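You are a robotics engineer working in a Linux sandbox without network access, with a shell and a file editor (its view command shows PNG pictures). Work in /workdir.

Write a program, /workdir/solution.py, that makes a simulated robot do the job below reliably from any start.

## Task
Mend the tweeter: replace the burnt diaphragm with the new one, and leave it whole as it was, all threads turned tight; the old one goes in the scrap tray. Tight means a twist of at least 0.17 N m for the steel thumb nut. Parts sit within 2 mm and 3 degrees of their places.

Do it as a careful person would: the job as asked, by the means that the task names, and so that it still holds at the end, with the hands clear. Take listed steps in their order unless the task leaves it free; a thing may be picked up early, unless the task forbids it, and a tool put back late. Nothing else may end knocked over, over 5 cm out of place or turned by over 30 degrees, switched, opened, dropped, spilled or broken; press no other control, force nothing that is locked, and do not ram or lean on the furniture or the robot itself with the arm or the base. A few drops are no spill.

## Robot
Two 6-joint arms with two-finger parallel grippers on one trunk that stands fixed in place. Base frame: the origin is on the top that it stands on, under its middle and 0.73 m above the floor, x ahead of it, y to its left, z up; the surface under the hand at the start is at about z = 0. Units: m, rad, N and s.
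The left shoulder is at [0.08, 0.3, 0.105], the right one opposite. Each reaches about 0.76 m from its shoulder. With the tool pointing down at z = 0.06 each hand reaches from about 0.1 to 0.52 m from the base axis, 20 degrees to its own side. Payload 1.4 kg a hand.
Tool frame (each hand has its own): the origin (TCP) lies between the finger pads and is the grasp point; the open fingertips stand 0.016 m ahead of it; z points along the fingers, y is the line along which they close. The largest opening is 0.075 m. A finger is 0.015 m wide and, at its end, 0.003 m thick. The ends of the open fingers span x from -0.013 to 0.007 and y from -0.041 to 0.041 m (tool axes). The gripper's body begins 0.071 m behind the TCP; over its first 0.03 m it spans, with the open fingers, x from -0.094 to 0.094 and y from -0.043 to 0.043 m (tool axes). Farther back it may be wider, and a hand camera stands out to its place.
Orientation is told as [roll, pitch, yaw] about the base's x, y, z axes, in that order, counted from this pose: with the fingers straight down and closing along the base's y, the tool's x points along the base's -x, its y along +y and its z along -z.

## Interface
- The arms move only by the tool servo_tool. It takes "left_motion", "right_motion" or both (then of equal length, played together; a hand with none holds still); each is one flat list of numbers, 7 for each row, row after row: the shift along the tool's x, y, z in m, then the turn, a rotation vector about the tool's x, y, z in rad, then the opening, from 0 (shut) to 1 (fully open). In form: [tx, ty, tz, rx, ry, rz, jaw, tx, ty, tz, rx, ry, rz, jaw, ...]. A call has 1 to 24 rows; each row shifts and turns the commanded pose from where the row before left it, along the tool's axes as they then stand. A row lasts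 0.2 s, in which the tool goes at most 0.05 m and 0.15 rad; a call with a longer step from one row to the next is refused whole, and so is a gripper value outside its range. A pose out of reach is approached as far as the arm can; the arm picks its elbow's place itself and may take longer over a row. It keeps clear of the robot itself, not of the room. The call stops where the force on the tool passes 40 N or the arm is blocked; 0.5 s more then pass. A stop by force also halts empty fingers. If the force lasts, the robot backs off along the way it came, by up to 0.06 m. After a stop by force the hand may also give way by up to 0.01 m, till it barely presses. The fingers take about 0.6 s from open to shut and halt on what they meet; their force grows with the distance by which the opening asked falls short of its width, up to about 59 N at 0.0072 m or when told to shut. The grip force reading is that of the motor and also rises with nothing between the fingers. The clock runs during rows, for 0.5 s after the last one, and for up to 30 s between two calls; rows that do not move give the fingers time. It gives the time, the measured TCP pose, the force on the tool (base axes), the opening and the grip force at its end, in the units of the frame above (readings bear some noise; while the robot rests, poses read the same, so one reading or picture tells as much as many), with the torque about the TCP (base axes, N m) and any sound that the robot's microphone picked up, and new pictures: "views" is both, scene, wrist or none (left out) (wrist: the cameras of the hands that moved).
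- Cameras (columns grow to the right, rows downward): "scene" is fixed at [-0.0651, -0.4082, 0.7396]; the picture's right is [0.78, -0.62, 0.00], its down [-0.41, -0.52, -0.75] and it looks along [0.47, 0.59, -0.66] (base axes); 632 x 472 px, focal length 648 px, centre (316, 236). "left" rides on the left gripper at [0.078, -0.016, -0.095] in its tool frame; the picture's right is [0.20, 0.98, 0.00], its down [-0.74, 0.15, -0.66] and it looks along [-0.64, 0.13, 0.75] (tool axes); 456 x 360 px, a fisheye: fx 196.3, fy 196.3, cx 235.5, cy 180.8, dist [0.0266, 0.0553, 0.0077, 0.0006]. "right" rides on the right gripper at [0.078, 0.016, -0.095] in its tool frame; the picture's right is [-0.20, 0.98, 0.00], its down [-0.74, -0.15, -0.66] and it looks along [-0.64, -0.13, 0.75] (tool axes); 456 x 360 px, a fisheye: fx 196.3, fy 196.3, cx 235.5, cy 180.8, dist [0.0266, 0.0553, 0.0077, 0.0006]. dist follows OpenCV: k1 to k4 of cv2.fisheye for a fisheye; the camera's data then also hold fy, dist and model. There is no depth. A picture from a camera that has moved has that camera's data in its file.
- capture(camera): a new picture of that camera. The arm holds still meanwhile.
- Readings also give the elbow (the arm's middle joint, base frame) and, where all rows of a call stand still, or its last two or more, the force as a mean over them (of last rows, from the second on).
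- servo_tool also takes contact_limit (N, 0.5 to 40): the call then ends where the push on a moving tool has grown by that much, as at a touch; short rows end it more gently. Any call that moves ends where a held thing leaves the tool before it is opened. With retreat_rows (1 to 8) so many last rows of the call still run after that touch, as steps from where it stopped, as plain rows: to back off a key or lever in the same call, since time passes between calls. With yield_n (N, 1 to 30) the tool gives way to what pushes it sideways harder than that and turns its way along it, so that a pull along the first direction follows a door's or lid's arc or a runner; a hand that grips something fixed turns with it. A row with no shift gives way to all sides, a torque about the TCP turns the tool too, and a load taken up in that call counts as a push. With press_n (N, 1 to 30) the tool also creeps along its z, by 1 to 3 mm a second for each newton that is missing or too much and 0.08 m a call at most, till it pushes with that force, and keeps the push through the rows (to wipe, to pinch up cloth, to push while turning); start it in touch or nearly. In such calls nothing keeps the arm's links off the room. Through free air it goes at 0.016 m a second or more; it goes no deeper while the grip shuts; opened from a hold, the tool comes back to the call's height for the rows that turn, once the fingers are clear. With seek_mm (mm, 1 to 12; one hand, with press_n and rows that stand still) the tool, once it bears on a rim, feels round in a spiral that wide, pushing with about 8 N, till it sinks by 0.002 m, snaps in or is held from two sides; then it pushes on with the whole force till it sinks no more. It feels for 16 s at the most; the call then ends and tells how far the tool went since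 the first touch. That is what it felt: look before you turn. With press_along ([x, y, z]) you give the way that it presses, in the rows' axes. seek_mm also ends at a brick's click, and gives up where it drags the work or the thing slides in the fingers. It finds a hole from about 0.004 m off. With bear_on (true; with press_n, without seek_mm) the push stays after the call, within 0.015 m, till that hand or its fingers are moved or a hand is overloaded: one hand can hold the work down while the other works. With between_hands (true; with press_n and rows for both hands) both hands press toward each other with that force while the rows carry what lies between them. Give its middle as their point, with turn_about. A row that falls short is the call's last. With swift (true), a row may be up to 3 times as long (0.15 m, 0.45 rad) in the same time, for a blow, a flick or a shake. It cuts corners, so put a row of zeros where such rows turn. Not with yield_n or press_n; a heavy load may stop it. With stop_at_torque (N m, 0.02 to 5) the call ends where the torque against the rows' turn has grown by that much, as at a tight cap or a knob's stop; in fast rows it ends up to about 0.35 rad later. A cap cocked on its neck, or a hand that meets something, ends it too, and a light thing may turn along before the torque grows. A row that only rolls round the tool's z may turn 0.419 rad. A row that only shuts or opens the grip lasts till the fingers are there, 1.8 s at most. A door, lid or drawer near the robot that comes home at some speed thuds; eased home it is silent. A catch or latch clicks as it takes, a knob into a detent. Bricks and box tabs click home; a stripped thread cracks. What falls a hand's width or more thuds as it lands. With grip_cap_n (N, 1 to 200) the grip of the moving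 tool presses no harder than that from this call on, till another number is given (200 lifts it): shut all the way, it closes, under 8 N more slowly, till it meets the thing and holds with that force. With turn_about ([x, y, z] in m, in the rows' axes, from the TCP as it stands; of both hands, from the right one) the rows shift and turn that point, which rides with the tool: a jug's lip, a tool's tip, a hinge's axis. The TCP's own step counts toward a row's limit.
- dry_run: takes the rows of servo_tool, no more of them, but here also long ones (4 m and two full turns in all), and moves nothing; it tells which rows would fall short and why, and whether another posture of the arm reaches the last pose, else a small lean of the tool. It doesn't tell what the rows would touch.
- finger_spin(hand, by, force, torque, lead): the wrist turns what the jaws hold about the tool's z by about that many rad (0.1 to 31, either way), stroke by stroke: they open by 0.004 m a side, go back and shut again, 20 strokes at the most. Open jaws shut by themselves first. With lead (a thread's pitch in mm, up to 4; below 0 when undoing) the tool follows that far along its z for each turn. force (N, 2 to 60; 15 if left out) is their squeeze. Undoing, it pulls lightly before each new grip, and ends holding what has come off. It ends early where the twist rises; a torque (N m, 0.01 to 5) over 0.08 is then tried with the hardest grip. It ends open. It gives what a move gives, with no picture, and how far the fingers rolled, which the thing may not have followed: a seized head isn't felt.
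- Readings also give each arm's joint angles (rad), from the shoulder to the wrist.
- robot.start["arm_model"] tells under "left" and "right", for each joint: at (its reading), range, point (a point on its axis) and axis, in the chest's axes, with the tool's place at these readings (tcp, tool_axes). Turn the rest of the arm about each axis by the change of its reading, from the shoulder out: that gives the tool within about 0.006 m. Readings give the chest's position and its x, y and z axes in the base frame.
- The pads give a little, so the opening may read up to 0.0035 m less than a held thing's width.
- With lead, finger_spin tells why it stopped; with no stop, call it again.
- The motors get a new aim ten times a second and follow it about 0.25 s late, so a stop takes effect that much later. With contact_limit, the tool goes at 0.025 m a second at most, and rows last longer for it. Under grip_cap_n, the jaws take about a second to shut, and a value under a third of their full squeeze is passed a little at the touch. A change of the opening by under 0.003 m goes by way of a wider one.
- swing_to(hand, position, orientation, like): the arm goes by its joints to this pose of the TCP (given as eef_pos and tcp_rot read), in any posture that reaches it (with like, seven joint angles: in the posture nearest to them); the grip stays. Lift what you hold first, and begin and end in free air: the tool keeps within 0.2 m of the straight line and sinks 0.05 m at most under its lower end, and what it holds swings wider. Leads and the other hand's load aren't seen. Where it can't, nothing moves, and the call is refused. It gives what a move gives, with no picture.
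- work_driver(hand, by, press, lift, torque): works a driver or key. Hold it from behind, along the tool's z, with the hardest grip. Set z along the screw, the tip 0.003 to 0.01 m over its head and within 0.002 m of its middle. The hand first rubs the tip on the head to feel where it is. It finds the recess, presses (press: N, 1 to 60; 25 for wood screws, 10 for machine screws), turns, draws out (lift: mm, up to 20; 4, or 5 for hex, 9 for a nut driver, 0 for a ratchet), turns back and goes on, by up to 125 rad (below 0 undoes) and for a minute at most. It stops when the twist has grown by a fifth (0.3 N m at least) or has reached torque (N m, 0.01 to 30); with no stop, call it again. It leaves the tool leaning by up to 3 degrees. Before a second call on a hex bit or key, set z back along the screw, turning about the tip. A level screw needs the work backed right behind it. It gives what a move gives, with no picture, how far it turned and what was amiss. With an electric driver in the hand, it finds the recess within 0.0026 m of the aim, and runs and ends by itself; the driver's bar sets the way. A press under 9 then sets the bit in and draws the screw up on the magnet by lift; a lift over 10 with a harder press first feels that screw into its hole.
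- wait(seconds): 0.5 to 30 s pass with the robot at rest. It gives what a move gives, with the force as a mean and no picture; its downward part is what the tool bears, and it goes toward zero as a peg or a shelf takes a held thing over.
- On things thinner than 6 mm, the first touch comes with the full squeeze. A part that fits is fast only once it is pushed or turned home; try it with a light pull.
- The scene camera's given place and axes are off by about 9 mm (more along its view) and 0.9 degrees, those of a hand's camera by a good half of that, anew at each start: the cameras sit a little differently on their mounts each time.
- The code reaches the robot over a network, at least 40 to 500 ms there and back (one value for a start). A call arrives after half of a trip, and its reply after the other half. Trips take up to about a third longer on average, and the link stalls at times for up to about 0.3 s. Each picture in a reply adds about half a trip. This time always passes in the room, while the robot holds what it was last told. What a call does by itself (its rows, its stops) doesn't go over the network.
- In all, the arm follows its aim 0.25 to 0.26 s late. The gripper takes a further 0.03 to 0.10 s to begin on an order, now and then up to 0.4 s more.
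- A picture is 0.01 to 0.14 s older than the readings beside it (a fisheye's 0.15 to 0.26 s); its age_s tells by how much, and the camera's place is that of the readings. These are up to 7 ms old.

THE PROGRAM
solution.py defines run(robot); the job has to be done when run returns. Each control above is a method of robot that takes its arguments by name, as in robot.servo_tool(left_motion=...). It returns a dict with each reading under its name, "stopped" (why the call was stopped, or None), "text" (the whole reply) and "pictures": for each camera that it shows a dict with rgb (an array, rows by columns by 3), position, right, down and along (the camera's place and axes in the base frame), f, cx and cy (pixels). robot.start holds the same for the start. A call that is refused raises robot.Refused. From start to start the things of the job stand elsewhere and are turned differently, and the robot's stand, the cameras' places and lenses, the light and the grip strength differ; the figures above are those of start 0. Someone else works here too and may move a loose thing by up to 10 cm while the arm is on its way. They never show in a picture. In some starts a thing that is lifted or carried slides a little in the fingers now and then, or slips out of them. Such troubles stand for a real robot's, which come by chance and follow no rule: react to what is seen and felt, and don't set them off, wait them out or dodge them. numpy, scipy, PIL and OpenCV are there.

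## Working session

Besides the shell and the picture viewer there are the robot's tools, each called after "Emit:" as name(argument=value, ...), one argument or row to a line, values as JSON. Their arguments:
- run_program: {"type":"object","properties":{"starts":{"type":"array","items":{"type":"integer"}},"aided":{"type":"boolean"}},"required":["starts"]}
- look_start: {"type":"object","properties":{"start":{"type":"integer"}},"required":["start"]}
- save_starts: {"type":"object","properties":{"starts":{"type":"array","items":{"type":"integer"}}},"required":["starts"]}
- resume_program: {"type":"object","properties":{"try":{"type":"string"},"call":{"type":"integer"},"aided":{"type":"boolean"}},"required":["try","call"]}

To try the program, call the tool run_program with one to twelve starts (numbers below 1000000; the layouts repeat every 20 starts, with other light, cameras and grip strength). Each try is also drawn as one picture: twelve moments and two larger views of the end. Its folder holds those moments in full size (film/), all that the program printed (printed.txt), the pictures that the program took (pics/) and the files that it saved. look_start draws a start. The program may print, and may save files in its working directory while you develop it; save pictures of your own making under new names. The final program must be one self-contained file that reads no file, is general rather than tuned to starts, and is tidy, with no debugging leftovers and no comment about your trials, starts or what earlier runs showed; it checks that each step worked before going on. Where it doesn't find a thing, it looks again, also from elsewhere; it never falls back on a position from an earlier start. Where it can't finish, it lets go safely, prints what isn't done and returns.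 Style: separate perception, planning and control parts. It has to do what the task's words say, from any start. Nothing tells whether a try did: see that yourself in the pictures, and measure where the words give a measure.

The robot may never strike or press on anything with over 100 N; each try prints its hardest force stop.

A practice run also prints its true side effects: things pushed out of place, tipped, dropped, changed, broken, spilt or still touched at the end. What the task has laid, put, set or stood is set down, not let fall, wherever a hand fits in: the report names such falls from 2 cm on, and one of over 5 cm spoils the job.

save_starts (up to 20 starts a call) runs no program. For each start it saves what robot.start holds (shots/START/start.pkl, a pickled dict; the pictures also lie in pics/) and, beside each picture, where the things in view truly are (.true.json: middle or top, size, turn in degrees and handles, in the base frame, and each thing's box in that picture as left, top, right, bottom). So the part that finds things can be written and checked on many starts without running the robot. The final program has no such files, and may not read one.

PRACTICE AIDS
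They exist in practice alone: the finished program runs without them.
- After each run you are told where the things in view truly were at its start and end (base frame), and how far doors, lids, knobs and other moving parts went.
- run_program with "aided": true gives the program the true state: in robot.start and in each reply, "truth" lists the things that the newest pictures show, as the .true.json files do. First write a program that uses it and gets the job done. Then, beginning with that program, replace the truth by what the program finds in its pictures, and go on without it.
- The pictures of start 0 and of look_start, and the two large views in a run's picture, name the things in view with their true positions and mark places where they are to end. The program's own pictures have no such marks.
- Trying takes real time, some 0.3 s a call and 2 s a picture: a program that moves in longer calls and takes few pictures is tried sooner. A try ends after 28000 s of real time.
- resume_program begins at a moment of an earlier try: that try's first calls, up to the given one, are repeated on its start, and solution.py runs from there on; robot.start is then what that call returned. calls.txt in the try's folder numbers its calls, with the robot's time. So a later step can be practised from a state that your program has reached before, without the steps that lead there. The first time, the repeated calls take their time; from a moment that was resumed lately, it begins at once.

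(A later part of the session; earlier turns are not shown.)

```bash
cd /workdir && cat src/c_perception.py
```

```text
# ---------------------------------------------------------------------------------------------
# Perception
# ---------------------------------------------------------------------------------------------

class View:
    """A picture of the hand's camera, with the camera's place in the tool and in the world."""

    def __init__(self, picture, opening, mount):
        self.rgb = picture["rgb"].astype(np.float32)
        self.focal, self.lens = picture["f"], picture["dist"]
        self.centre = np.array([picture["cx"], picture["cy"]])
        self.read = camera_pose(picture)
        self.pose, self.mount = self.read, mount
        self.opening, self.hand = opening, fingers(opening) + [PALM]
        red, green, blue = np.moveaxis(self.rgb, 2, 0)
        self.grey = (red + green + blue) / 3
        tint = (blue - red) / (blue + red + 10)
        bluish = tint >= min(0.1, tint.max())
        self.board = tint / max(np.median(tint[bluish]), 0.1)
        redness = (red - green) / (red + green + 10)
        brown = (ndimage.gaussian_filter(redness, 0.8) - np.median(redness[bluish]) - 0.12) / 0.085
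        brown = np.clip(brown, 0, 1) * (brown < 2.5) * (self.grey < 0.8 * np.median(self.grey[bluish]))
        # For each colour: an image for placing edges, and one that is near 1 on that colour.
        self.cues = {"dark": (red - blue, 1 - self.board),
                     "red": (red - green, redness / 0.38),
                     "brown": (50 * brown, brown),
                     "yellow": (green - blue, (green - blue) / (green + blue + 10) / 0.55)}

    @property
    def eye(self):
        return self.pose[:3, 3]

    @property
    def tool(self):
        return self.pose @ inverse(self.mount)

    def bend(self, angle):
        return angle * np.polyval(np.r_[self.lens[::-1], 1], angle * angle)

    def pixels(self, points):
        """Pixels of points that are told in the camera's frame."""
        radius = np.hypot(points[..., 0], points[..., 1]) + 1e-12
        scale = self.focal * self.bend(np.arctan2(radius, points[..., 2])) / radius
        return points[..., :2] * scale[..., None] + self.centre

    def project(self, points):
        return self.pixels(carry(inverse(self.pose), points))

    def rays(self, pixels):
        offset = (pixels - self.centre) / self.focal
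        radius = norm(offset, -1)[..., None] + 1e-12
        table = np.linspace(0, 1.5, 3000)
        angle = np.interp(radius, self.bend(table), table)
        return np.concatenate([offset * np.sin(angle) / radius, np.cos(angle)], -1)

    def on_level(self, pixels, level):
        """The points at this height that the pixels show."""
        rays = self.rays(pixels) @ self.pose[:3, :3].T
        return self.eye + rays * (level - self.eye[2]) / np.minimum(rays[..., 2:], -1e-3)

    def sample(self, image, pixels):
        return ndimage.map_coordinates(image, [pixels[..., 1], pixels[..., 0]], order=1,
                                       mode="nearest")

    def clear(self, pixels):
        """Which pixels lie in the picture and do not show the hand."""
        size = np.array(self.grey.shape[::-1])
        inside = (pixels > 3).all(-1) & (pixels < size - 4).all(-1)
        inside &= norm(pixels - self.centre, -1) < size[0] / 2
        rays = self.rays(pixels) @ self.mount[:3, :3].T
        return inside & ~np.any([part.crossed(self.mount[:3, 3], rays) for part in self.hand], 0)

    def plan(self, plane, half, cell):
        """A grid on a plane, as points in the world and as pixels."""
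        x, y = (np.arange(-round(size / cell), round(size / cell) + 1) * cell for size in half)
        x, y = np.meshgrid(x, y, indexing="ij")
        points = carry(plane, np.stack([x, y, np.zeros_like(x)], -1))
        return points, self.project(points)

    def edges(self, rim, cue, window):
        """Seeks the edge of a colour across a rim: which rows show it, where, and the normals."""
        pixels = self.project(rim[:, :3])
        along = self.project(rim[:, :3] + 1e-4 * rim[:, 6:]) - pixels
        outward = self.project(rim[:, :3] + 1e-4 * rim[:, 3:6]) - pixels
        normals = np.c_[along[:, 1], -along[:, 0]] / (norm(along, 1)[:, None] + 1e-12)
        normals *= np.sign((normals * outward).sum(1))[:, None]
        steps = np.arange(-window - 3, window + 3.01, 0.5)
        lines = pixels[:, None] + normals[:, None] * steps[:, None]
        fall = -2 * ndimage.gaussian_filter1d(self.sample(cue[0], lines), 1.6, axis=1, order=1)
        share = self.sample(cue[1], lines)
        score = np.where((np.roll(share, 5, 1) > 0.6) & (np.roll(share, -5, 1) < 0.5), fall, 0)
        rows, best = np.arange(len(rim)), score[:, 6:-6].argmax(1) + 6
        before, peak, after = (fall[rows, best + step] for step in (-1, 0, 1))
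        fine = np.clip(0.5 * (before - after) / (before - 2 * peak + after - 1e-9), -1, 1)
        found = pixels + normals * (steps[best] + 0.5 * fine - 0.13)[:, None]
        shown = (score[rows, best] > 3) & (peak >= before) & (peak >= after)
        shown &= self.clear(pixels) & self.clear(found)
        return shown, found[shown], normals[shown]

    def outline(self, thing, others):
        """The rim points of a thing that form its outline here and that no other thing hides."""
        rim = placed(thing.pose, thing.kind.outline)
        beside = rim[:, :3] + 0.0004 * rim[:, 3:6]
        free = self.clear(self.project(beside))
        free &= ~thing.crossed(self.eye, beside, thing.kind.coloured)
        for other in others:
            free &= ~other.crossed(self.eye, beside)
        return thing.kind.outline[free]


def camera_pose(picture):
    return frame(picture["position"], np.c_[picture["right"], picture["down"], picture["along"]])


def robust_step(residuals, state, prior, information, noise, window):
    """One robust Gauss-Newton step. Gives the new state and its information."""
    first = residuals(state)
    slopes = np.array([residuals(state + 1e-6 * unit) - first for unit in np.eye(len(state))]).T
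    slopes, start = slopes * 1e6, state
    for tolerance in np.array([3, 3, 1, 1, 1, 1]) * max(window / 5, 0.4):
        error = first + slopes @ (state - start)
        weights = 1 / noise ** 2 / (1 + (error / (tolerance * np.where(noise < 0.5, 2.5, 1))) ** 2)
        total = information + slopes.T @ (slopes * weights[:, None])
        state = state - np.linalg.solve(
            total, information @ (state - prior) + slopes.T @ (weights * error))
    return state, total


def find_fingertips(view):
    """The fingertips that stand out against the board: points in the tool, and their pixels."""
    points, pixels = [], []
    to_camera = inverse(view.mount)
    lengths, widths = np.arange(-32, 22, 0.25), np.arange(-26, 26, 0.25)
    for side in (1, -1):
        tip = (FINGERTIP + (0, view.opening / 2, 0)) * (1, side, 1)
        expected = view.pixels(carry(to_camera, tip))
        ahead = expected - view.pixels(carry(to_camera, tip + (0, side * 0.001, -0.015)))
        ahead /= norm(ahead)
        across = np.array([-ahead[1], ahead[0]])
        patch = expected + lengths[:, None, None] * ahead + widths[:, None] * across
        labels = ndimage.label(view.sample(view.board, patch) < 0.5)[0]
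        if not labels[0].any():
            continue
        finger = labels == np.bincount(labels[0][labels[0] > 0]).argmax()
        end, width = np.flatnonzero(finger.any(1))[-1], finger.sum(1) * 0.25
        if not (50 <= end <= len(lengths) - 12 and 2.5 < width[end - 16] < 10
                and 6 < width[end - 48] < 17):
            continue
        warmth = view.sample(view.cues["dark"][0], patch)
        middle = int(np.flatnonzero(finger[end - 8]).mean())
        beyond = warmth[end + 8:end + 12, max(middle - 8, 0):middle + 8]
        level = (np.median(beyond) + np.median(warmth[end - 48][finger[end - 48]])) / 2
        labels = ndimage.label(warmth > level)[0]
        finger = labels == labels[end - 16, int(np.flatnonzero(finger[end - 16]).mean())]
        end = np.flatnonzero(finger.any(1))[-1]
        if 12 < end <= len(lengths) - 4:
            middle = np.nonzero(finger[end - 12:end - 5])[1].mean()
            points.append(tip)
            pixels.append(expected + lengths[end] * ahead + (widths[0] + 0.25 * middle) * across)
    return np.reshape(points, (-1, 3)), np.reshape(pixels, (-1, 2))


class Calibration:
    """Tells where the tool truly is. A Kalman filter learns the arm's errors from the pictures.

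    The world is tied to the board as it is first seen. The state holds the joints' offsets, their
    sag, the base's shift and tilt, the camera's mounting, the tweeter's place, and the joints'
    play, which is new in every picture.
    """

    OFFSETS, SAG, SHIFT, TILT = slice(0, 6), slice(6, 9), slice(9, 12), slice(12, 14)
    MOUNT, TWEETER, PLAY = slice(14, 20), slice(20, 22), slice(22, 28)
    SPREAD = np.r_[0.06, 0.02, 0.02, 0.06, 0.04, 0.04, 0.01, 0.02, 0.02, 0.03, 0.03, 0.015,
                   0.01, 0.02, [0.006] * 3, [0.01] * 3, 0.02, 0.02, [0.0015] * 3, [0.002] * 3]

    def __init__(self, start):
        self.linkage = Linkage(start, "left")
        self.told_mount = inverse(self.linkage.tool) @ camera_pose(start["pictures"]["left"])
        self.reset()

    def reset(self):
        self.state = np.zeros(len(self.SPREAD))
        self.state[self.SAG] = 0.015, 0.04, 0.01
        self.covariance = np.diag(self.SPREAD ** 2)

    def levers(self, joints):
        tool, points, axes = self.linkage.chain(joints)
        moments = np.cross(UP, (points[5] + tool[:3, 3]) / 2 - points[1:4])
        return (moments * axes[1:4]).sum(1) - (0.4, 0.27, 0.04)

    def twist(self, state, levers):
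        return state[self.OFFSETS] + state[self.PLAY] + np.r_[0, state[self.SAG] * levers, 0, 0]

    def base(self, state):
        return frame(state[self.SHIFT], turn(np.r_[state[self.TILT], 0]))

    def mount(self, state=None):
        return nudged(self.told_mount, (self.state if state is None else state)[self.MOUNT])

    def tool(self, joints, state=None, levers=None):
        """The true pose of the tool at these joint readings."""
        state = self.state if state is None else state
        levers = self.levers(joints) if levers is None else levers
        return self.base(state) @ self.linkage.chain(joints + self.twist(state, levers))[0]

    def joints(self, target, near):
        """The readings that bring the tool to a pose or near it, and their room to the limits."""
        target, joints = inverse(self.base(self.state)) @ target, near
        for _ in range(2):
            twist = self.twist(self.state, self.levers(joints))
            low = self.linkage.limits[:, 0] + np.maximum(twist, 0) + 0.03
            high = self.linkage.limits[:, 1] + np.minimum(twist, 0) - 0.03
            true, miss = self.linkage.solve(target, joints + twist, low, high)
            joints = true - twist
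        return joints, np.minimum(true - low, high - true).min() - miss

    def forget(self, part):
        self.covariance[part], self.covariance[:, part] = 0, 0
        self.covariance[part, part] = np.diag(self.SPREAD[part] ** 2)

    def absorb(self, view, near, board, tweeter, others, windows, tips=False, cue=None):
        """Learns from a picture and gives it its true pose. Tells the share of edges that agree.

        `tweeter` lists the magnet and what is fixed on it, `others` the things that hide edges.
        """
        joints = self.linkage.solve(view.read @ inverse(self.told_mount), near)[0]
        levers = self.levers(joints)
        self.forget(self.PLAY)
        self.state = np.r_[self.state[:self.PLAY.start], np.zeros(6)]
        self.covariance[self.TWEETER, self.TWEETER] += np.eye(2) * 0.00005 ** 2
        prior, state, information = self.state, self.state, np.linalg.inv(self.covariance)
        tip_points, tip_pixels = find_fingertips(view) if tips else (np.zeros((0, 3)), 0)
        edge = placed(board, BOARD_RIM) * np.r_[1, 1, 1, -1, -1, -1, 1, 1, 1]

        def camera(x):
            return self.tool(joints, x, levers) @ self.mount(x)

        def residuals(x):
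            points = rim[:, :3] + np.outer(rides, np.r_[(x - prior)[self.TWEETER], 0])
            across = ((view.pixels(carry(inverse(camera(x)), points)) - found) * normals).sum(1)
            at_tips = view.pixels(carry(inverse(self.mount(x)), tip_points)) - tip_pixels
            return np.r_[across, at_tips.ravel()]

        for window in windows:
            view.pose, view.mount = camera(state), self.mount(state)
            free = view.clear(view.project(edge[:, :3]))
            for thing in tweeter + others:
                free &= ~thing.crossed(view.eye, edge[:, :3])
            rim = np.vstack([edge[free]] + [
                placed(thing.pose, view.outline(thing, [t for t in tweeter + others if t != thing]))
                for thing in tweeter])
            sought = rides = np.arange(len(rim)) >= free.sum()
            moved = rim.copy()
            moved[rides, :2] += (state - prior)[self.TWEETER]
            shown, found, normals = view.edges(moved, cue or view.cues["dark"], window)
            rim, rides = rim[shown], rides[shown]
            noise = np.r_[np.full(len(rim), 0.6), np.full(2 * len(tip_points), 0.4)]
            state, total = robust_step(residuals, state, prior, information, noise, window)
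        self.state, self.covariance = state, np.linalg.inv(total)
        view.pose, view.mount = camera(state), self.mount(state)
        error = np.abs(residuals(state))
        agree = error[:len(rim)] < 1
        view.board_support = (agree & ~rides).sum(), (~sought).sum()
        view.tweeter_support = (agree & rides).sum(), sought.sum()
        return (state - prior)[self.TWEETER]


def board_cue(view):
    """A cue whose only edge is the outer one of the largest blue patch."""
    blue = ndimage.binary_opening(ndimage.gaussian_filter(view.board, 1) > 0.5, iterations=2)
    labels = ndimage.label(blue)[0]
    if not labels.any():
        return None
    patch = ndimage.binary_fill_holes(labels == np.bincount(labels[labels > 0]).argmax())
    return -50.0 * patch, 1.0 - patch


def find_board(view, cue):
    """A rough pose of the board, from its patch as it lies on the table."""
    points, pixels = view.plan(upright(*view.eye[:2], BOARD_TOP), (0.75, 0.75), 0.008)
    patch = points[(view.sample(cue[1], pixels) < 0.5) & view.clear(pixels)]
    if len(patch) < 1000:
        return None
    centre, size, angle = cv2.minAreaRect(patch[:, :2].astype(np.float32))
    yaw = np.radians(angle) + (np.pi / 2 if size[0] > size[1] else 0)
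    return upright(*centre, BOARD_TOP, wrap(yaw, np.pi))


def disc(radius, cell, inner=-1.0):
    steps = np.arange(-int(radius / cell), int(radius / cell) + 1) * cell
    distance = np.hypot(steps[:, None], steps)
    return ((distance <= radius) & (distance > inner)).astype(np.float32)


def colour_patches(view, kind, board, others, level=BOARD_TOP, margin=0.0, on=None):
    """Places at a level where a thing of this colour and size seems to stand, each with a score.
< truncated lines 299-506 >
...return pose(state), (agree[:count].sum() + 6 * agree[count:].reshape(-1, 2).all(1).sum()) / sought


class Scene:
    """What is known of the board and the things on it, kept up to date from the pictures."""

    def __init__(self, calibration):
        self.calibration = calibration
        self.board = self.magnet = self.tray = None
        self.things = []
        self.stud_turns = []

    def add(self, kind, pose, carrier=None):
        self.things.append(Thing(kind, pose, carrier))
        return self.things[-1]

    def seat(self, kind, stud=0):
        """The place of a part in the tweeter."""
        if kind is NUT:
            return self.magnet.pose @ frame(STUD_PLACES[stud] + UP * (PLATE_TOP + COVER_TOP))
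        return self.magnet.pose @ frame(UP * (CAP_SEAT if kind is CAP else PLATE_TOP))

    def besides(self, thing):
        return [other for other in [self.magnet] + self.things
                if other is not thing and not other.lost]

    def free_studs(self, nut):
        """The studs that no other nut is on."""
        taken = [other.foot for other in self.besides(nut) if other.carrier is self.magnet]
        return [stud for stud in range(3)
                if all(apart(self.seat(NUT, stud)[:3, 3], foot) > 0.01 for foot in taken)]

    def fixed(self):
        """The bodies that make the tweeter's outline."""
        return [self.magnet] + [thing for thing in self.things
                                if thing.kind is COVER and thing.carrier is self.magnet]

    def ground(self, place):
        """The height of what lies under a place: the tray's floor, the board or the table."""
        tray = self.tray
        if not tray.lost and (np.abs(carry(inverse(tray.pose), place)[:2]) < TRAY_HALF).all():
            return BOARD_TOP + TRAY_WALL
        return BOARD_TOP if beyond_board(self.board, place) < 0 else 0.0

    def observe(self, view, joints, windows=(8, 4, 2.5, 2), tips=False):
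        """Gives a picture its true pose, from the edges of the board and the tweeter."""
        fixed = [] if self.magnet.lost else self.fixed()
        loose = [thing for thing in self.besides(None) if thing not in fixed]
        shift = self.calibration.absorb(view, joints, self.board, fixed, loose, windows, tips)
        self.magnet.put(shifted(self.magnet.pose, np.r_[shift, 0]))

    def find_board(self, view, joints):
        """Ties the world to the board. Tells whether the picture shows it."""
        calibration, cue = self.calibration, board_cue(view)
        view.pose = told = calibration.tool(joints) @ calibration.mount()
        board = find_board(view, cue) if cue else None
        if board is None:
            return False
        calibration.absorb(view, joints, board, [], [], (50, 30, 16, 8), cue=cue)
        board = told @ inverse(view.pose) @ board
        board = upright(*board[:2, 3], BOARD_TOP, yaw_of(board))
        calibration.reset()
        calibration.absorb(view, joints, board, [], [], (50, 30, 16, 8), cue=cue)
        calibration.absorb(view, joints, board, [], [], (4, 2.5, 2))
        if not borne_out(view.board_support):
            calibration.reset()
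            return False
        self.board = board
        return True

    def find_tweeter(self, view, joints):
        """Looks for the tweeter, which is closed at first. Tells whether the picture shows it."""
        closed = self.magnet is None or len(self.fixed()) > 1
        yaw = yaw_of(self.board if self.magnet is None else self.magnet.pose)
        loose = [thing for thing in self.things if thing.carrier is not self.magnet]
        level = BOARD_TOP if closed else -0.005
        for place, _ in colour_patches(view, MAGNET, self.board, loose, level):
            pose = upright(*place[:2], BOARD_TOP, yaw)
            body, cover = Thing(MAGNET, pose), Thing(COVER, shifted(pose, UP * PLATE_TOP))
            before = self.calibration.state, self.calibration.covariance.copy()
            self.calibration.forget(Calibration.TWEETER)
            shift = self.calibration.absorb(view, joints, self.board, [body, cover][:1 + closed],
                                            loose, (22, 14, 8, 4, 2.5, 2))
            if borne_out(view.tweeter_support):
                self.magnet = self.magnet or body
                self.magnet.put(shifted(pose, np.r_[shift, 0]))
                self.magnet.lost = False
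                return True
            self.calibration.state, self.calibration.covariance = before
        return False

    def find_studs(self, view):
        """Refines the tweeter's turn from the bores of the nuts that sit on it."""
        top = PLATE_TOP + COVER_TOP + NUT.height
        if not self.stud_turns:
            pixels = [find_mark(view, self.magnet.pose @ frame(UP * top), 0.055, nut_response)]
        else:
            pixels = [find_mark(view, self.magnet.pose @ frame(place + UP * top), 0.008,
                                nut_response) for place in STUD_PLACES]
        for pixel in [pixel for pixel, score in pixels if score > 0.5]:
            place = view.on_level(pixel, BOARD_TOP + top) - self.magnet.foot
            if abs(norm(place[:2]) - norm(STUD_PLACES[0])) < 0.003:
                known = yaw_of(self.magnet.pose)
                turned = wrap(np.arctan2(place[1], place[0]) - known, STUD_ANGLES[1])
                self.stud_turns.append(known + turned)
        if self.stud_turns:
            self.magnet.put(upright(*self.magnet.foot, np.median(self.stud_turns)))

    def hiders(self, thing):
        """The things that would spoil this one's outline."""
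        return [other for other in self.besides(thing) if thing.kind not in (NEW, CAP, BURNT)
                or other.points[:, 2].max() > thing.points[:, 2].max() + 0.001
                and other.kind is not MAGNET]

    def match(self, views, thing, reach, free=False):
        """The pose of a resting thing within reach of its place, and the share that bears it out.

        Only a `free` one may also rest higher or lower, or be tilted otherwise, than it is thought to.
        """
        kind, others = thing.kind, self.hiders(thing)
        spread = np.r_[2 * reach, 2 * reach, (0.02, 0.3, 0.3) if free else (2e-4, 2e-3, 2e-3), 0.3]
        windows = [window for window in (30, 16) if window < 1600 * reach] + [10, 5, 2.5, 2]
        if kind is TRAY:
            starts = [(thing.pose @ upright(0, 0, 0, eighths * np.pi / 4), []) for eighths in range(4)]
        elif kind is COVER and thing.carrier is not self.magnet:
            pose = fit(views, thing, spread, others, windows, pivot=kind.waist)[0]
            turns = [pose @ upright(0, 0, 0, turned) for turned in (0, 0.7, -0.7)[:1 + 2 * free]]
            starts = [(start, [hole for view in views
                               for hole in find_holes(view, Thing(COVER, start), reach)])
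                      for start in turns] + [(pose, [])]
            windows = windows[-3:]
        else:
            starts = [(thing.pose, [])]
        return max((fit(views, Thing(kind, start), spread, others, windows, holes, pivot=kind.waist)
                    for start, holes in starts), key=lambda result: result[1])

    def match_nut(self, views, nut, reach):
        """The pose of a nut that rests near its place as it is thought to, and how well it shows."""
        if abs(nut.pose[2, 2]) > 0.6:
            found = [match_standing(view, nut, reach) for view in views]
        else:
            found = [match_shape(view, nut, reach, self.board, self.besides(nut)) for view in views]
        middles, scores = np.array([middle for middle, _ in found]), [score for _, score in found]
        discord = max(norm(middles[0] - middles[-1]) - 0.004, 0)
        return shifted(nut.pose, middles.mean(0) - nut.middle), np.mean(scores) - 50 * discord

    def locate(self, view, thing, reach=0.008):
        """The pose of a thing that rests within reach of where it is thought to be, or None."""
        if thing.kind is NUT:
            pose, score = self.match_nut([view], thing, reach)
            return pose if score > 0.45 else None
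        pose, support = self.match([view], thing, reach)
        return pose if support > 0.52 else None

    def gauge(self, view, nut, height):
        """The pose of an upright nut whose foot is at a known height, or None."""
        guess = Thing(NUT, shifted(nut.pose, UP * (height - nut.foot[2])))
        pose, score = self.match_nut([view], guess, 0.01)
        return pose if score > 0.12 else None

    def in_hand(self, view, thing, tool):
        """The pose of a held thing, which may have slid or swung between the pads, or None."""
        spread, marks = np.r_[0.001, 0.0005, 0.003, 0.01, 0.05, 0.02], []
        if thing.kind is NUT:
            pixel, score = find_bore(view, thing, 0.016)
            marks = [(view, UP * NUT.height, pixel)] if score > 0.12 else []
        elif thing.kind is COVER and thing.foot[2] > BOARD_TOP + 0.05:
            marks = find_holes(view, thing, 0.008)
        pose, support = fit([view], thing, spread, self.hiders(thing), (10, 5, 2.5, 2), marks,
                            turn(UP * hand_yaw(tool)), thing.kind.grip[0] + 0.005)
        return pose if support >= (0.2 if thing.kind is NUT else 0.5) else None

    # Seeking what is lost

    def find_on_stud(self, view, nut):
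        """Looks for a nut on the studs that no other nut is known to be on."""
        for stud in self.free_studs(nut):
            guess = Thing(NUT, shifted(self.seat(NUT, stud), UP * THREAD_LENGTH / 2))
            if find_bore(view, guess, 0.004)[1] > 0.5:
                nut.put(shifted(guess.pose, UP * THREAD_LENGTH / 2), self.magnet)
                return True
        return False

    def find_in_tray(self, view, thing):
        """Looks in the tray for a patch of the thing's size that is neither tray nor board."""
        cell, height = 0.002, thing.kind.height / 2
        points, pixels = view.plan(shifted(self.tray.pose, UP * (TRAY_WALL + height)), TRAY_HALF, cell)
        foreign = (view.clear(pixels) & (view.sample(view.cues["yellow"][1], pixels) < 0.45)
                   & (view.sample(view.board, pixels) < 0.5))
        kernel = disc(0.8 * thing.kind.radius, cell)
        share = cv2.filter2D(foreign.astype(np.float32), -1, kernel / kernel.sum(),
                             borderType=cv2.BORDER_CONSTANT)
        if share.max() < 0.75:
            return False
        thing.put(upright(*(points[share > share.max() - 0.05].mean(0) - UP * height)), self.tray)
        return True

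    def find_tray(self, view):
        matches = [self.match([view], guess, 0.015) for guess in self.guesses(view, self.tray)]
        pose, support = max(matches, key=lambda result: result[1], default=(None, 0))
        if support > 0.52:
            self.tray.put(pose)
        return support > 0.52

    def find(self, view, thing, joints):
        """Finds what one picture is enough for: the tweeter, the tray, and parts that are on them."""
        if thing is self.magnet:
            return self.find_tweeter(view, joints)
        if thing is self.tray:
            return self.find_tray(view)
        return (thing.kind is NUT and self.find_on_stud(view, thing)
                or thing.kind is BURNT and self.find_in_tray(view, thing))

    def guesses(self, view, thing, margin=0.0):
        """Where a picture seems to show a lost thing, as upright things, the likeliest first."""
        kind, known = thing.kind, self.besides(thing)
        patches = [(np.r_[place[:2], self.ground(place)], score)
                   for place, score in colour_patches(view, kind, self.board, known, margin=margin)]
        if kind is NUT:
            for cover in [other for other in known if other.kind is COVER]:
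                level = cover.foot[2] + COVER_TOP
                patches += [(place, score + 0.2) for place, score
                            in colour_patches(view, kind, self.board, known, level, on=cover)]
        elif kind is not TRAY:
            loose = [other for other in known if self.magnet not in (other, other.carrier)]
            for level in (0.025, 0.055):
                patches += colour_patches(view, kind, self.board, loose, level, on=self.magnet)
        patches.sort(key=lambda patch: 2 * max(apart(patch[0], thing.middle), 0.1) - patch[1])
        return [Thing(kind, upright(*place)) for place, _ in patches]

    def identify_nut(self, views, guess):
        """Tells by its shape and its bore whether a nut stands, stands on its head, or lies."""
        others = self.besides(None)

        def match(tilt, yaw, place, reach):
            axes = turn(UP * yaw) @ turn((0, tilt, 0))
            nut = Thing(NUT, resting(NUT, axes, np.r_[place[:2], guess.foot[2]]))
            pose, score = self.match_nut(views, nut, reach)
            nut.put(pose)
            if abs(axes[2, 2]) > 0.6:
                score += np.mean([match_shape(view, nut, 0, self.board, others)[1] for view in views])
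            known = any(norm(nut.middle - other.middle) < 0.018 for other in others)
            return 0 if known else score, yaw, nut

        def best(matches):
            return max(matches, key=lambda result: result[0])

        on_foot, on_head = (best(match(tilt, 0, guess.foot, reach) for reach in (0.012, 0.025))
                            for tilt in (0, np.pi))
        if max(on_foot[0], on_head[0]) > 1.15:
            return (on_foot if on_foot[0] > on_head[0] + 0.35 else on_head)[2].pose
        _, yaw, nut = best(match(np.pi / 2, step * np.pi / 8, guess.foot, 0.02) for step in range(16))
        score, _, nut = best(match(np.pi / 2, yaw + step * 0.08, nut.middle, 0.005)
                             for step in range(-3, 4))
        return nut.pose if score > 0.5 else None

    def identify(self, views, guess):
        """The pose of a thing that two close views show near a guess, however it rests, or None."""
        kind = guess.kind
        if kind is NUT:
            return self.identify_nut(views, guess)
        tilts = [np.zeros(3)] + [0.6 * heading(quarters * np.pi / 2) for quarters in range(4)]
        starts = [Thing(kind, resting(kind, turn(tilt), guess.foot)) for tilt in tilts]
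        pose, support = max((self.match(views, start, 0.02, free=True) for start in starts),
                            key=lambda result: result[1])
        seat = self.seat(kind)[:3, 3]
        ground = seat[2] if norm(pose[:3, 3] - seat) < 0.005 else self.ground(pose[:3, 3])
        lowest = Thing(kind, pose).points[:, 2].min() - ground
        if support < 0.52 or lowest < -0.008:
            return None
        if pose[2, 2] > 0.98 and lowest < 0.004:
            flat, share = self.match(views, Thing(kind, upright(*pose[:2, 3], ground, yaw_of(pose))), 0.005)
            return flat if share > 0.85 * support else pose
        return pose


def borne_out(support):
    agree, sought = support
    return agree >= max(20, 0.5 * sought)
```

```bash
cd /workdir && sed -n 295,510p src/c_perception.py
```

```text
def colour_patches(view, kind, board, others, level=BOARD_TOP, margin=0.0, on=None):
    """Places at a level where a thing of this colour and size seems to stand, each with a score.

    They lie `on` a given thing, or else on the board or up to `margin` in front of it or behind it.
    """
    cell, height = 0.003, kind.height / 2
    points, pixels = view.plan(shifted(board, UP * (level + height - BOARD_TOP)),
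                               BOARD_HALF + (margin, 0), cell)
    if kind is NUT:
        colour, seen = standout(view, pixels, board, others)
        bare, colour, seen = colour < 0.3, colour > 0.5, seen > 0
    else:
        seen = view.clear(pixels)
        for other in others:
            seen &= ~other.crossed(view.eye, points)
        bare = view.sample(view.board, pixels) > 0.5
        colour = view.sample(view.cues[kind.colour][1], pixels) > 0.65
    outside = beyond_board(board, view.on_level(pixels, BOARD_TOP))
    if kind.colour == "dark":
        seen &= outside < -0.004
        for name in ("red", "yellow"):
            colour &= view.sample(view.cues[name][1], pixels) < 0.6

    def share(mask, kernel):
        return cv2.filter2D((mask & seen).astype(np.float32), -1, kernel / kernel.sum())

    inner, outer = disc(kind.radius, cell), disc(kind.radius * 1.9, cell, kind.radius * 1.4)
    score = share(colour, inner) - share(bare, inner) - share(colour, outer)
    score *= (outside < margin - 0.01 if on is None
              else apart(points, on.foot) < on.kind.radius + 0.8 * kind.radius)
    patches = []
    while score.max() > 0.25 and len(patches) < 6:
        near = apart(points, points.reshape(-1, 3)[score.argmax()]) < 1.5 * kind.radius
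        patches.append((points[near & (score > score.max() - 0.03)].mean(0) - UP * height, score.max()))
        score[near] = 0
    return patches


def ring_samples(image, radius, cell, count):
    """For each cell of a grid, the values on a circle round it, with the circle's last."""
    shifts = [radius / cell * heading(angle) for angle in np.arange(count) * 2 * np.pi / count]
    return np.stack([cv2.warpAffine(image, np.float32([[1, 0, -x], [0, 1, -y]]), image.shape[::-1],
                                    borderMode=cv2.BORDER_REPLICATE) for x, y, _ in shifts], -1)


def ring_contrast(image, radius, cell, count):
    return (ring_samples(image, radius + 0.0009, cell, count)
            - ring_samples(image, radius - 0.0009, cell, count))


def nut_response(shade, cell, edge=0.0123, even=0.008):
    """High in the middle of a disc that has a dark bore, an edge at one radius and none at another."""
    core = cv2.GaussianBlur(shade, (0, 0), 0.0009 / cell)
    around = np.sort(ring_samples(core, 0.0052, cell, 12), -1)
    bore = np.clip(around[..., 1] - core, 0, 0.35)
    bore += 0.3 * np.clip(ring_contrast(shade, 0.0025, cell, 12), -0.1, 0.5).mean(-1)
    wanted, unwanted = (np.minimum(np.abs(ring_contrast(shade, radius, cell, 24)), 0.3).mean(-1)
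                        for radius in (edge, even))
    return bore + 1.5 * (wanted - unwanted)


def flange_response(shade, cell):
    """High in the middle of a nut that stands on its head."""
    return nut_response(shade, cell, 0.0085, 0.0123)


def hole_response(shade, cell):
    """High in the middle of a stud hole in an even surface, whatever shows through the hole."""
    edge = np.minimum(np.abs(ring_contrast(shade, 0.0028, cell, 16)), 0.35).mean(-1)
    outside = np.minimum(np.abs(ring_contrast(shade, 0.0055, cell, 16)), 0.35).mean(-1)
    return 2 * (edge - outside)


def find_mark(view, plane, reach, response, doubt=0.0):
    """The best answer to a filter on a plane, within reach of its origin: pixel and score.

    An answer at the end of the reach has to be better by `doubt` than one in the middle.
    """
    cell = 0.0004 if reach < 0.02 else 0.0007
    points, pixels = view.plan(plane, (reach + 0.014,) * 2, cell)
    score = response(np.log(view.sample(view.grey, pixels) + 8).astype(np.float32), cell)
    score = cv2.GaussianBlur(score, (0, 0), 0.8)
    offset = norm(points - plane[:3, 3], -1) / reach
    allowed = (offset < 1) & view.clear(pixels)
    row, column = np.unravel_index(np.where(allowed, score - doubt * offset, -9).argmax(), score.shape)
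    if not allowed[row, column]:
        return None, 0.0
    near = np.s_[row - 2:row + 3, column - 2:column + 3]
    weights = np.maximum(score[near] - 0.9 * score[row, column], 0)[..., None] + 1e-12
    return (pixels[near] * weights).sum((0, 1)) / weights.sum(), score[row, column]


def find_holes(view, cover, reach):
    """The cover's stud holes on the camera's side, as marks: view, point of the cover, pixel."""
    toward, holes = carry(inverse(cover.pose), view.eye)[:2], []
    for place in STUD_PLACES:
        if place[:2] @ toward > -0.3 * norm(place) * norm(toward):
            point = place + UP * COVER_TOP
            pixel, score = find_mark(view, cover.pose @ frame(point), reach, hole_response)
            if score > 0.35:
                holes.append((view, point, pixel))
    return holes


def find_bore(view, nut, reach):
    """The pixel of the bore in the upper end of a standing nut, and its score."""
    if nut.toppled:
        return find_mark(view, nut.pose, reach, flange_response, 14 * reach)
    return find_mark(view, nut.pose @ frame(UP * NUT.height), reach, nut_response, 14 * reach)


def match_standing(view, nut, reach):
    """The middle of a nut that stands on a known level near its place, and the score of its bore."""
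    pixel, score = find_bore(view, nut, reach)
    if pixel is None:
        return nut.middle, 0.0
    return view.on_level(pixel, nut.middle[2] + NUT.height / 2) - UP * NUT.height / 2, score


def beyond_board(board, points):
    """How far points lie outside the board's edge; below zero they lie over it."""
    over = np.abs(carry(inverse(board), points)[..., :2]) - BOARD_HALF + BOARD_CORNER
    return norm(np.maximum(over, 0), -1) + np.minimum(over.max(-1), 0) - BOARD_CORNER


def standout(view, pixels, board, others):
    """How much pixels differ from the plain surface behind them, and where that can be told."""
    points = view.on_level(pixels, BOARD_TOP)
    beyond, free = beyond_board(board, points), view.clear(pixels)
    surfaces = []
    for other in sorted(others, key=lambda thing: (thing.kind is TRAY, -thing.middle[2])):
        covered = other.crossed(view.eye, points)
        if other.kind in (COVER, TRAY):
            surfaces.append(ndimage.binary_erosion(covered, iterations=2, border_value=1) & free)
        free &= ~ndimage.binary_dilation(covered)
    surfaces += [free & (beyond < -0.002), free & (beyond > 0.012) & (beyond < 0.12)]
    red, green, blue = (np.log(view.sample(view.rgb[..., i], pixels) + 8) for i in range(3))
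    hue, shade = np.stack([red - blue, green - (red + blue) / 2], -1), (red + green + blue) / 3
    result = np.zeros(free.shape, np.float32)
    for surface in [surface for surface in surfaces if surface.any()]:
        usual = np.median(hue[surface], axis=0)
        result[surface] = (norm(hue[surface] - usual, -1) / np.clip(norm(usual), 0.3, 0.8)
                           + np.maximum(shade[surface] - np.median(shade[surface]) - 0.25, 0))
    for name in ("red", "yellow"):
        result *= view.sample(view.cues[name][1], pixels) < 0.55
    return np.minimum(result, 1), np.any(surfaces, 0).astype(np.float32)


def steel_look(view, thing, pixels):
    """Which pixels would show a steel thing mirroring the room, and which would not show it at all."""
    eye = carry(inverse(thing.pose), view.eye)
    rays = view.rays(pixels) @ view.pose[:3, :3].T @ thing.pose[:3, :3]
    nearest, bright = np.full(rays.shape[:-1], np.inf), np.zeros(rays.shape[:-1], bool)
    for solid in thing.kind.solids:
        depth, normals = solid.meet(eye, rays)
        mirrored = rays - 2 * (rays * normals).sum(-1, keepdims=True) * normals
        bright = np.where(depth < nearest, mirrored @ thing.pose[2, :3] > 0, bright)
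        nearest = np.minimum(depth, nearest)
    return [np.clip(2 * cv2.GaussianBlur(mask.astype(np.float32), (0, 0), 0.8) - 1, 0, 1)
            for mask in (bright, np.isinf(nearest))]


def match_shape(view, nut, reach, board, others):
    """The middle of a nut that rests near its place as it is turned, and how well its shape fits."""
    scale = view.focal / norm(nut.middle - view.eye)
    size, margin = int(0.023 * scale), int(reach * scale) + 1
    steps = np.arange(-size - margin, size + margin + 1)
    pixels = np.stack(np.meshgrid(steps, steps), -1) + view.project(nut.middle)
    seen, known = standout(view, pixels, board, others)
    seen = np.minimum(seen / max(np.quantile(seen, 1 - 0.25 * (size / len(steps)) ** 2), 0.5), 1)
    bright, beside = steel_look(view, nut, pixels[margin:-margin, margin:-margin])
    misfit = (cv2.matchTemplate((1 - seen) ** 2 * known + 0.7 * (1 - known), bright, cv2.TM_CCORR)
              + cv2.matchTemplate(seen ** 2, beside, cv2.TM_CCORR))
    row, column = np.unravel_index(misfit.argmin(), misfit.shape)
    return (view.on_level(pixels[row + size, column + size], nut.middle[2]),
            1 - misfit.min() / (bright.sum() + 1e-9))


def fit(views, thing, spread, others, windows, marks=(), axes=np.eye(3), pivot=0.0):
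    """The thing's pose that fits its outline and marks best, and the share that bears it out.

    `spread` tells how far it may have shifted along and turned about `axes`; it turns about the
    point that lies `pivot` above its foot.
    """
    state, information = np.zeros(6), np.diag(1 / np.square(spread))
    middle = thing.pose @ frame(UP * pivot)
    colour = "dark" if thing.kind in (NUT, TRAY) else thing.kind.colour

    def pose(x):
        return nudged(middle, np.r_[axes @ x[:3], axes @ x[3:]]) @ frame(-UP * pivot)

    def residuals(x):
        now = pose(x)
        return np.concatenate(
            [((view.project(carry(now, rim[:, :3])) - found) * normals).sum(1)
             for view, rim, found, normals in edges]
            + [view.project(carry(now, point)) - pixel for view, point, pixel in marks])

    for window in windows:
        edges, sought = [], 0
        for view in views:
            outline = view.outline(Thing(thing.kind, pose(state)), others)
            shown, found, normals = view.edges(placed(pose(state), outline), view.cues[colour], window)
            edges.append((view, outline[shown], found, normals))
            sought += max(len(outline), 40 if thing.kind is TRAY else 24)
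        count = sum(len(rim) for _, rim, _, _ in edges)
        noise = np.r_[np.full(count, 0.6), np.full(2 * len(marks), 0.3)]
        state = robust_step(residuals, state, np.zeros(6), information, noise, window)[0]
    agree = np.abs(residuals(state)) < 1
    return pose(state), (agree[:count].sum() + 6 * agree[count:].reshape(-1, 2).all(1).sum()) / sought


class Scene:
    """What is known of the board and the things on it, kept up to date from the pictures."""
```

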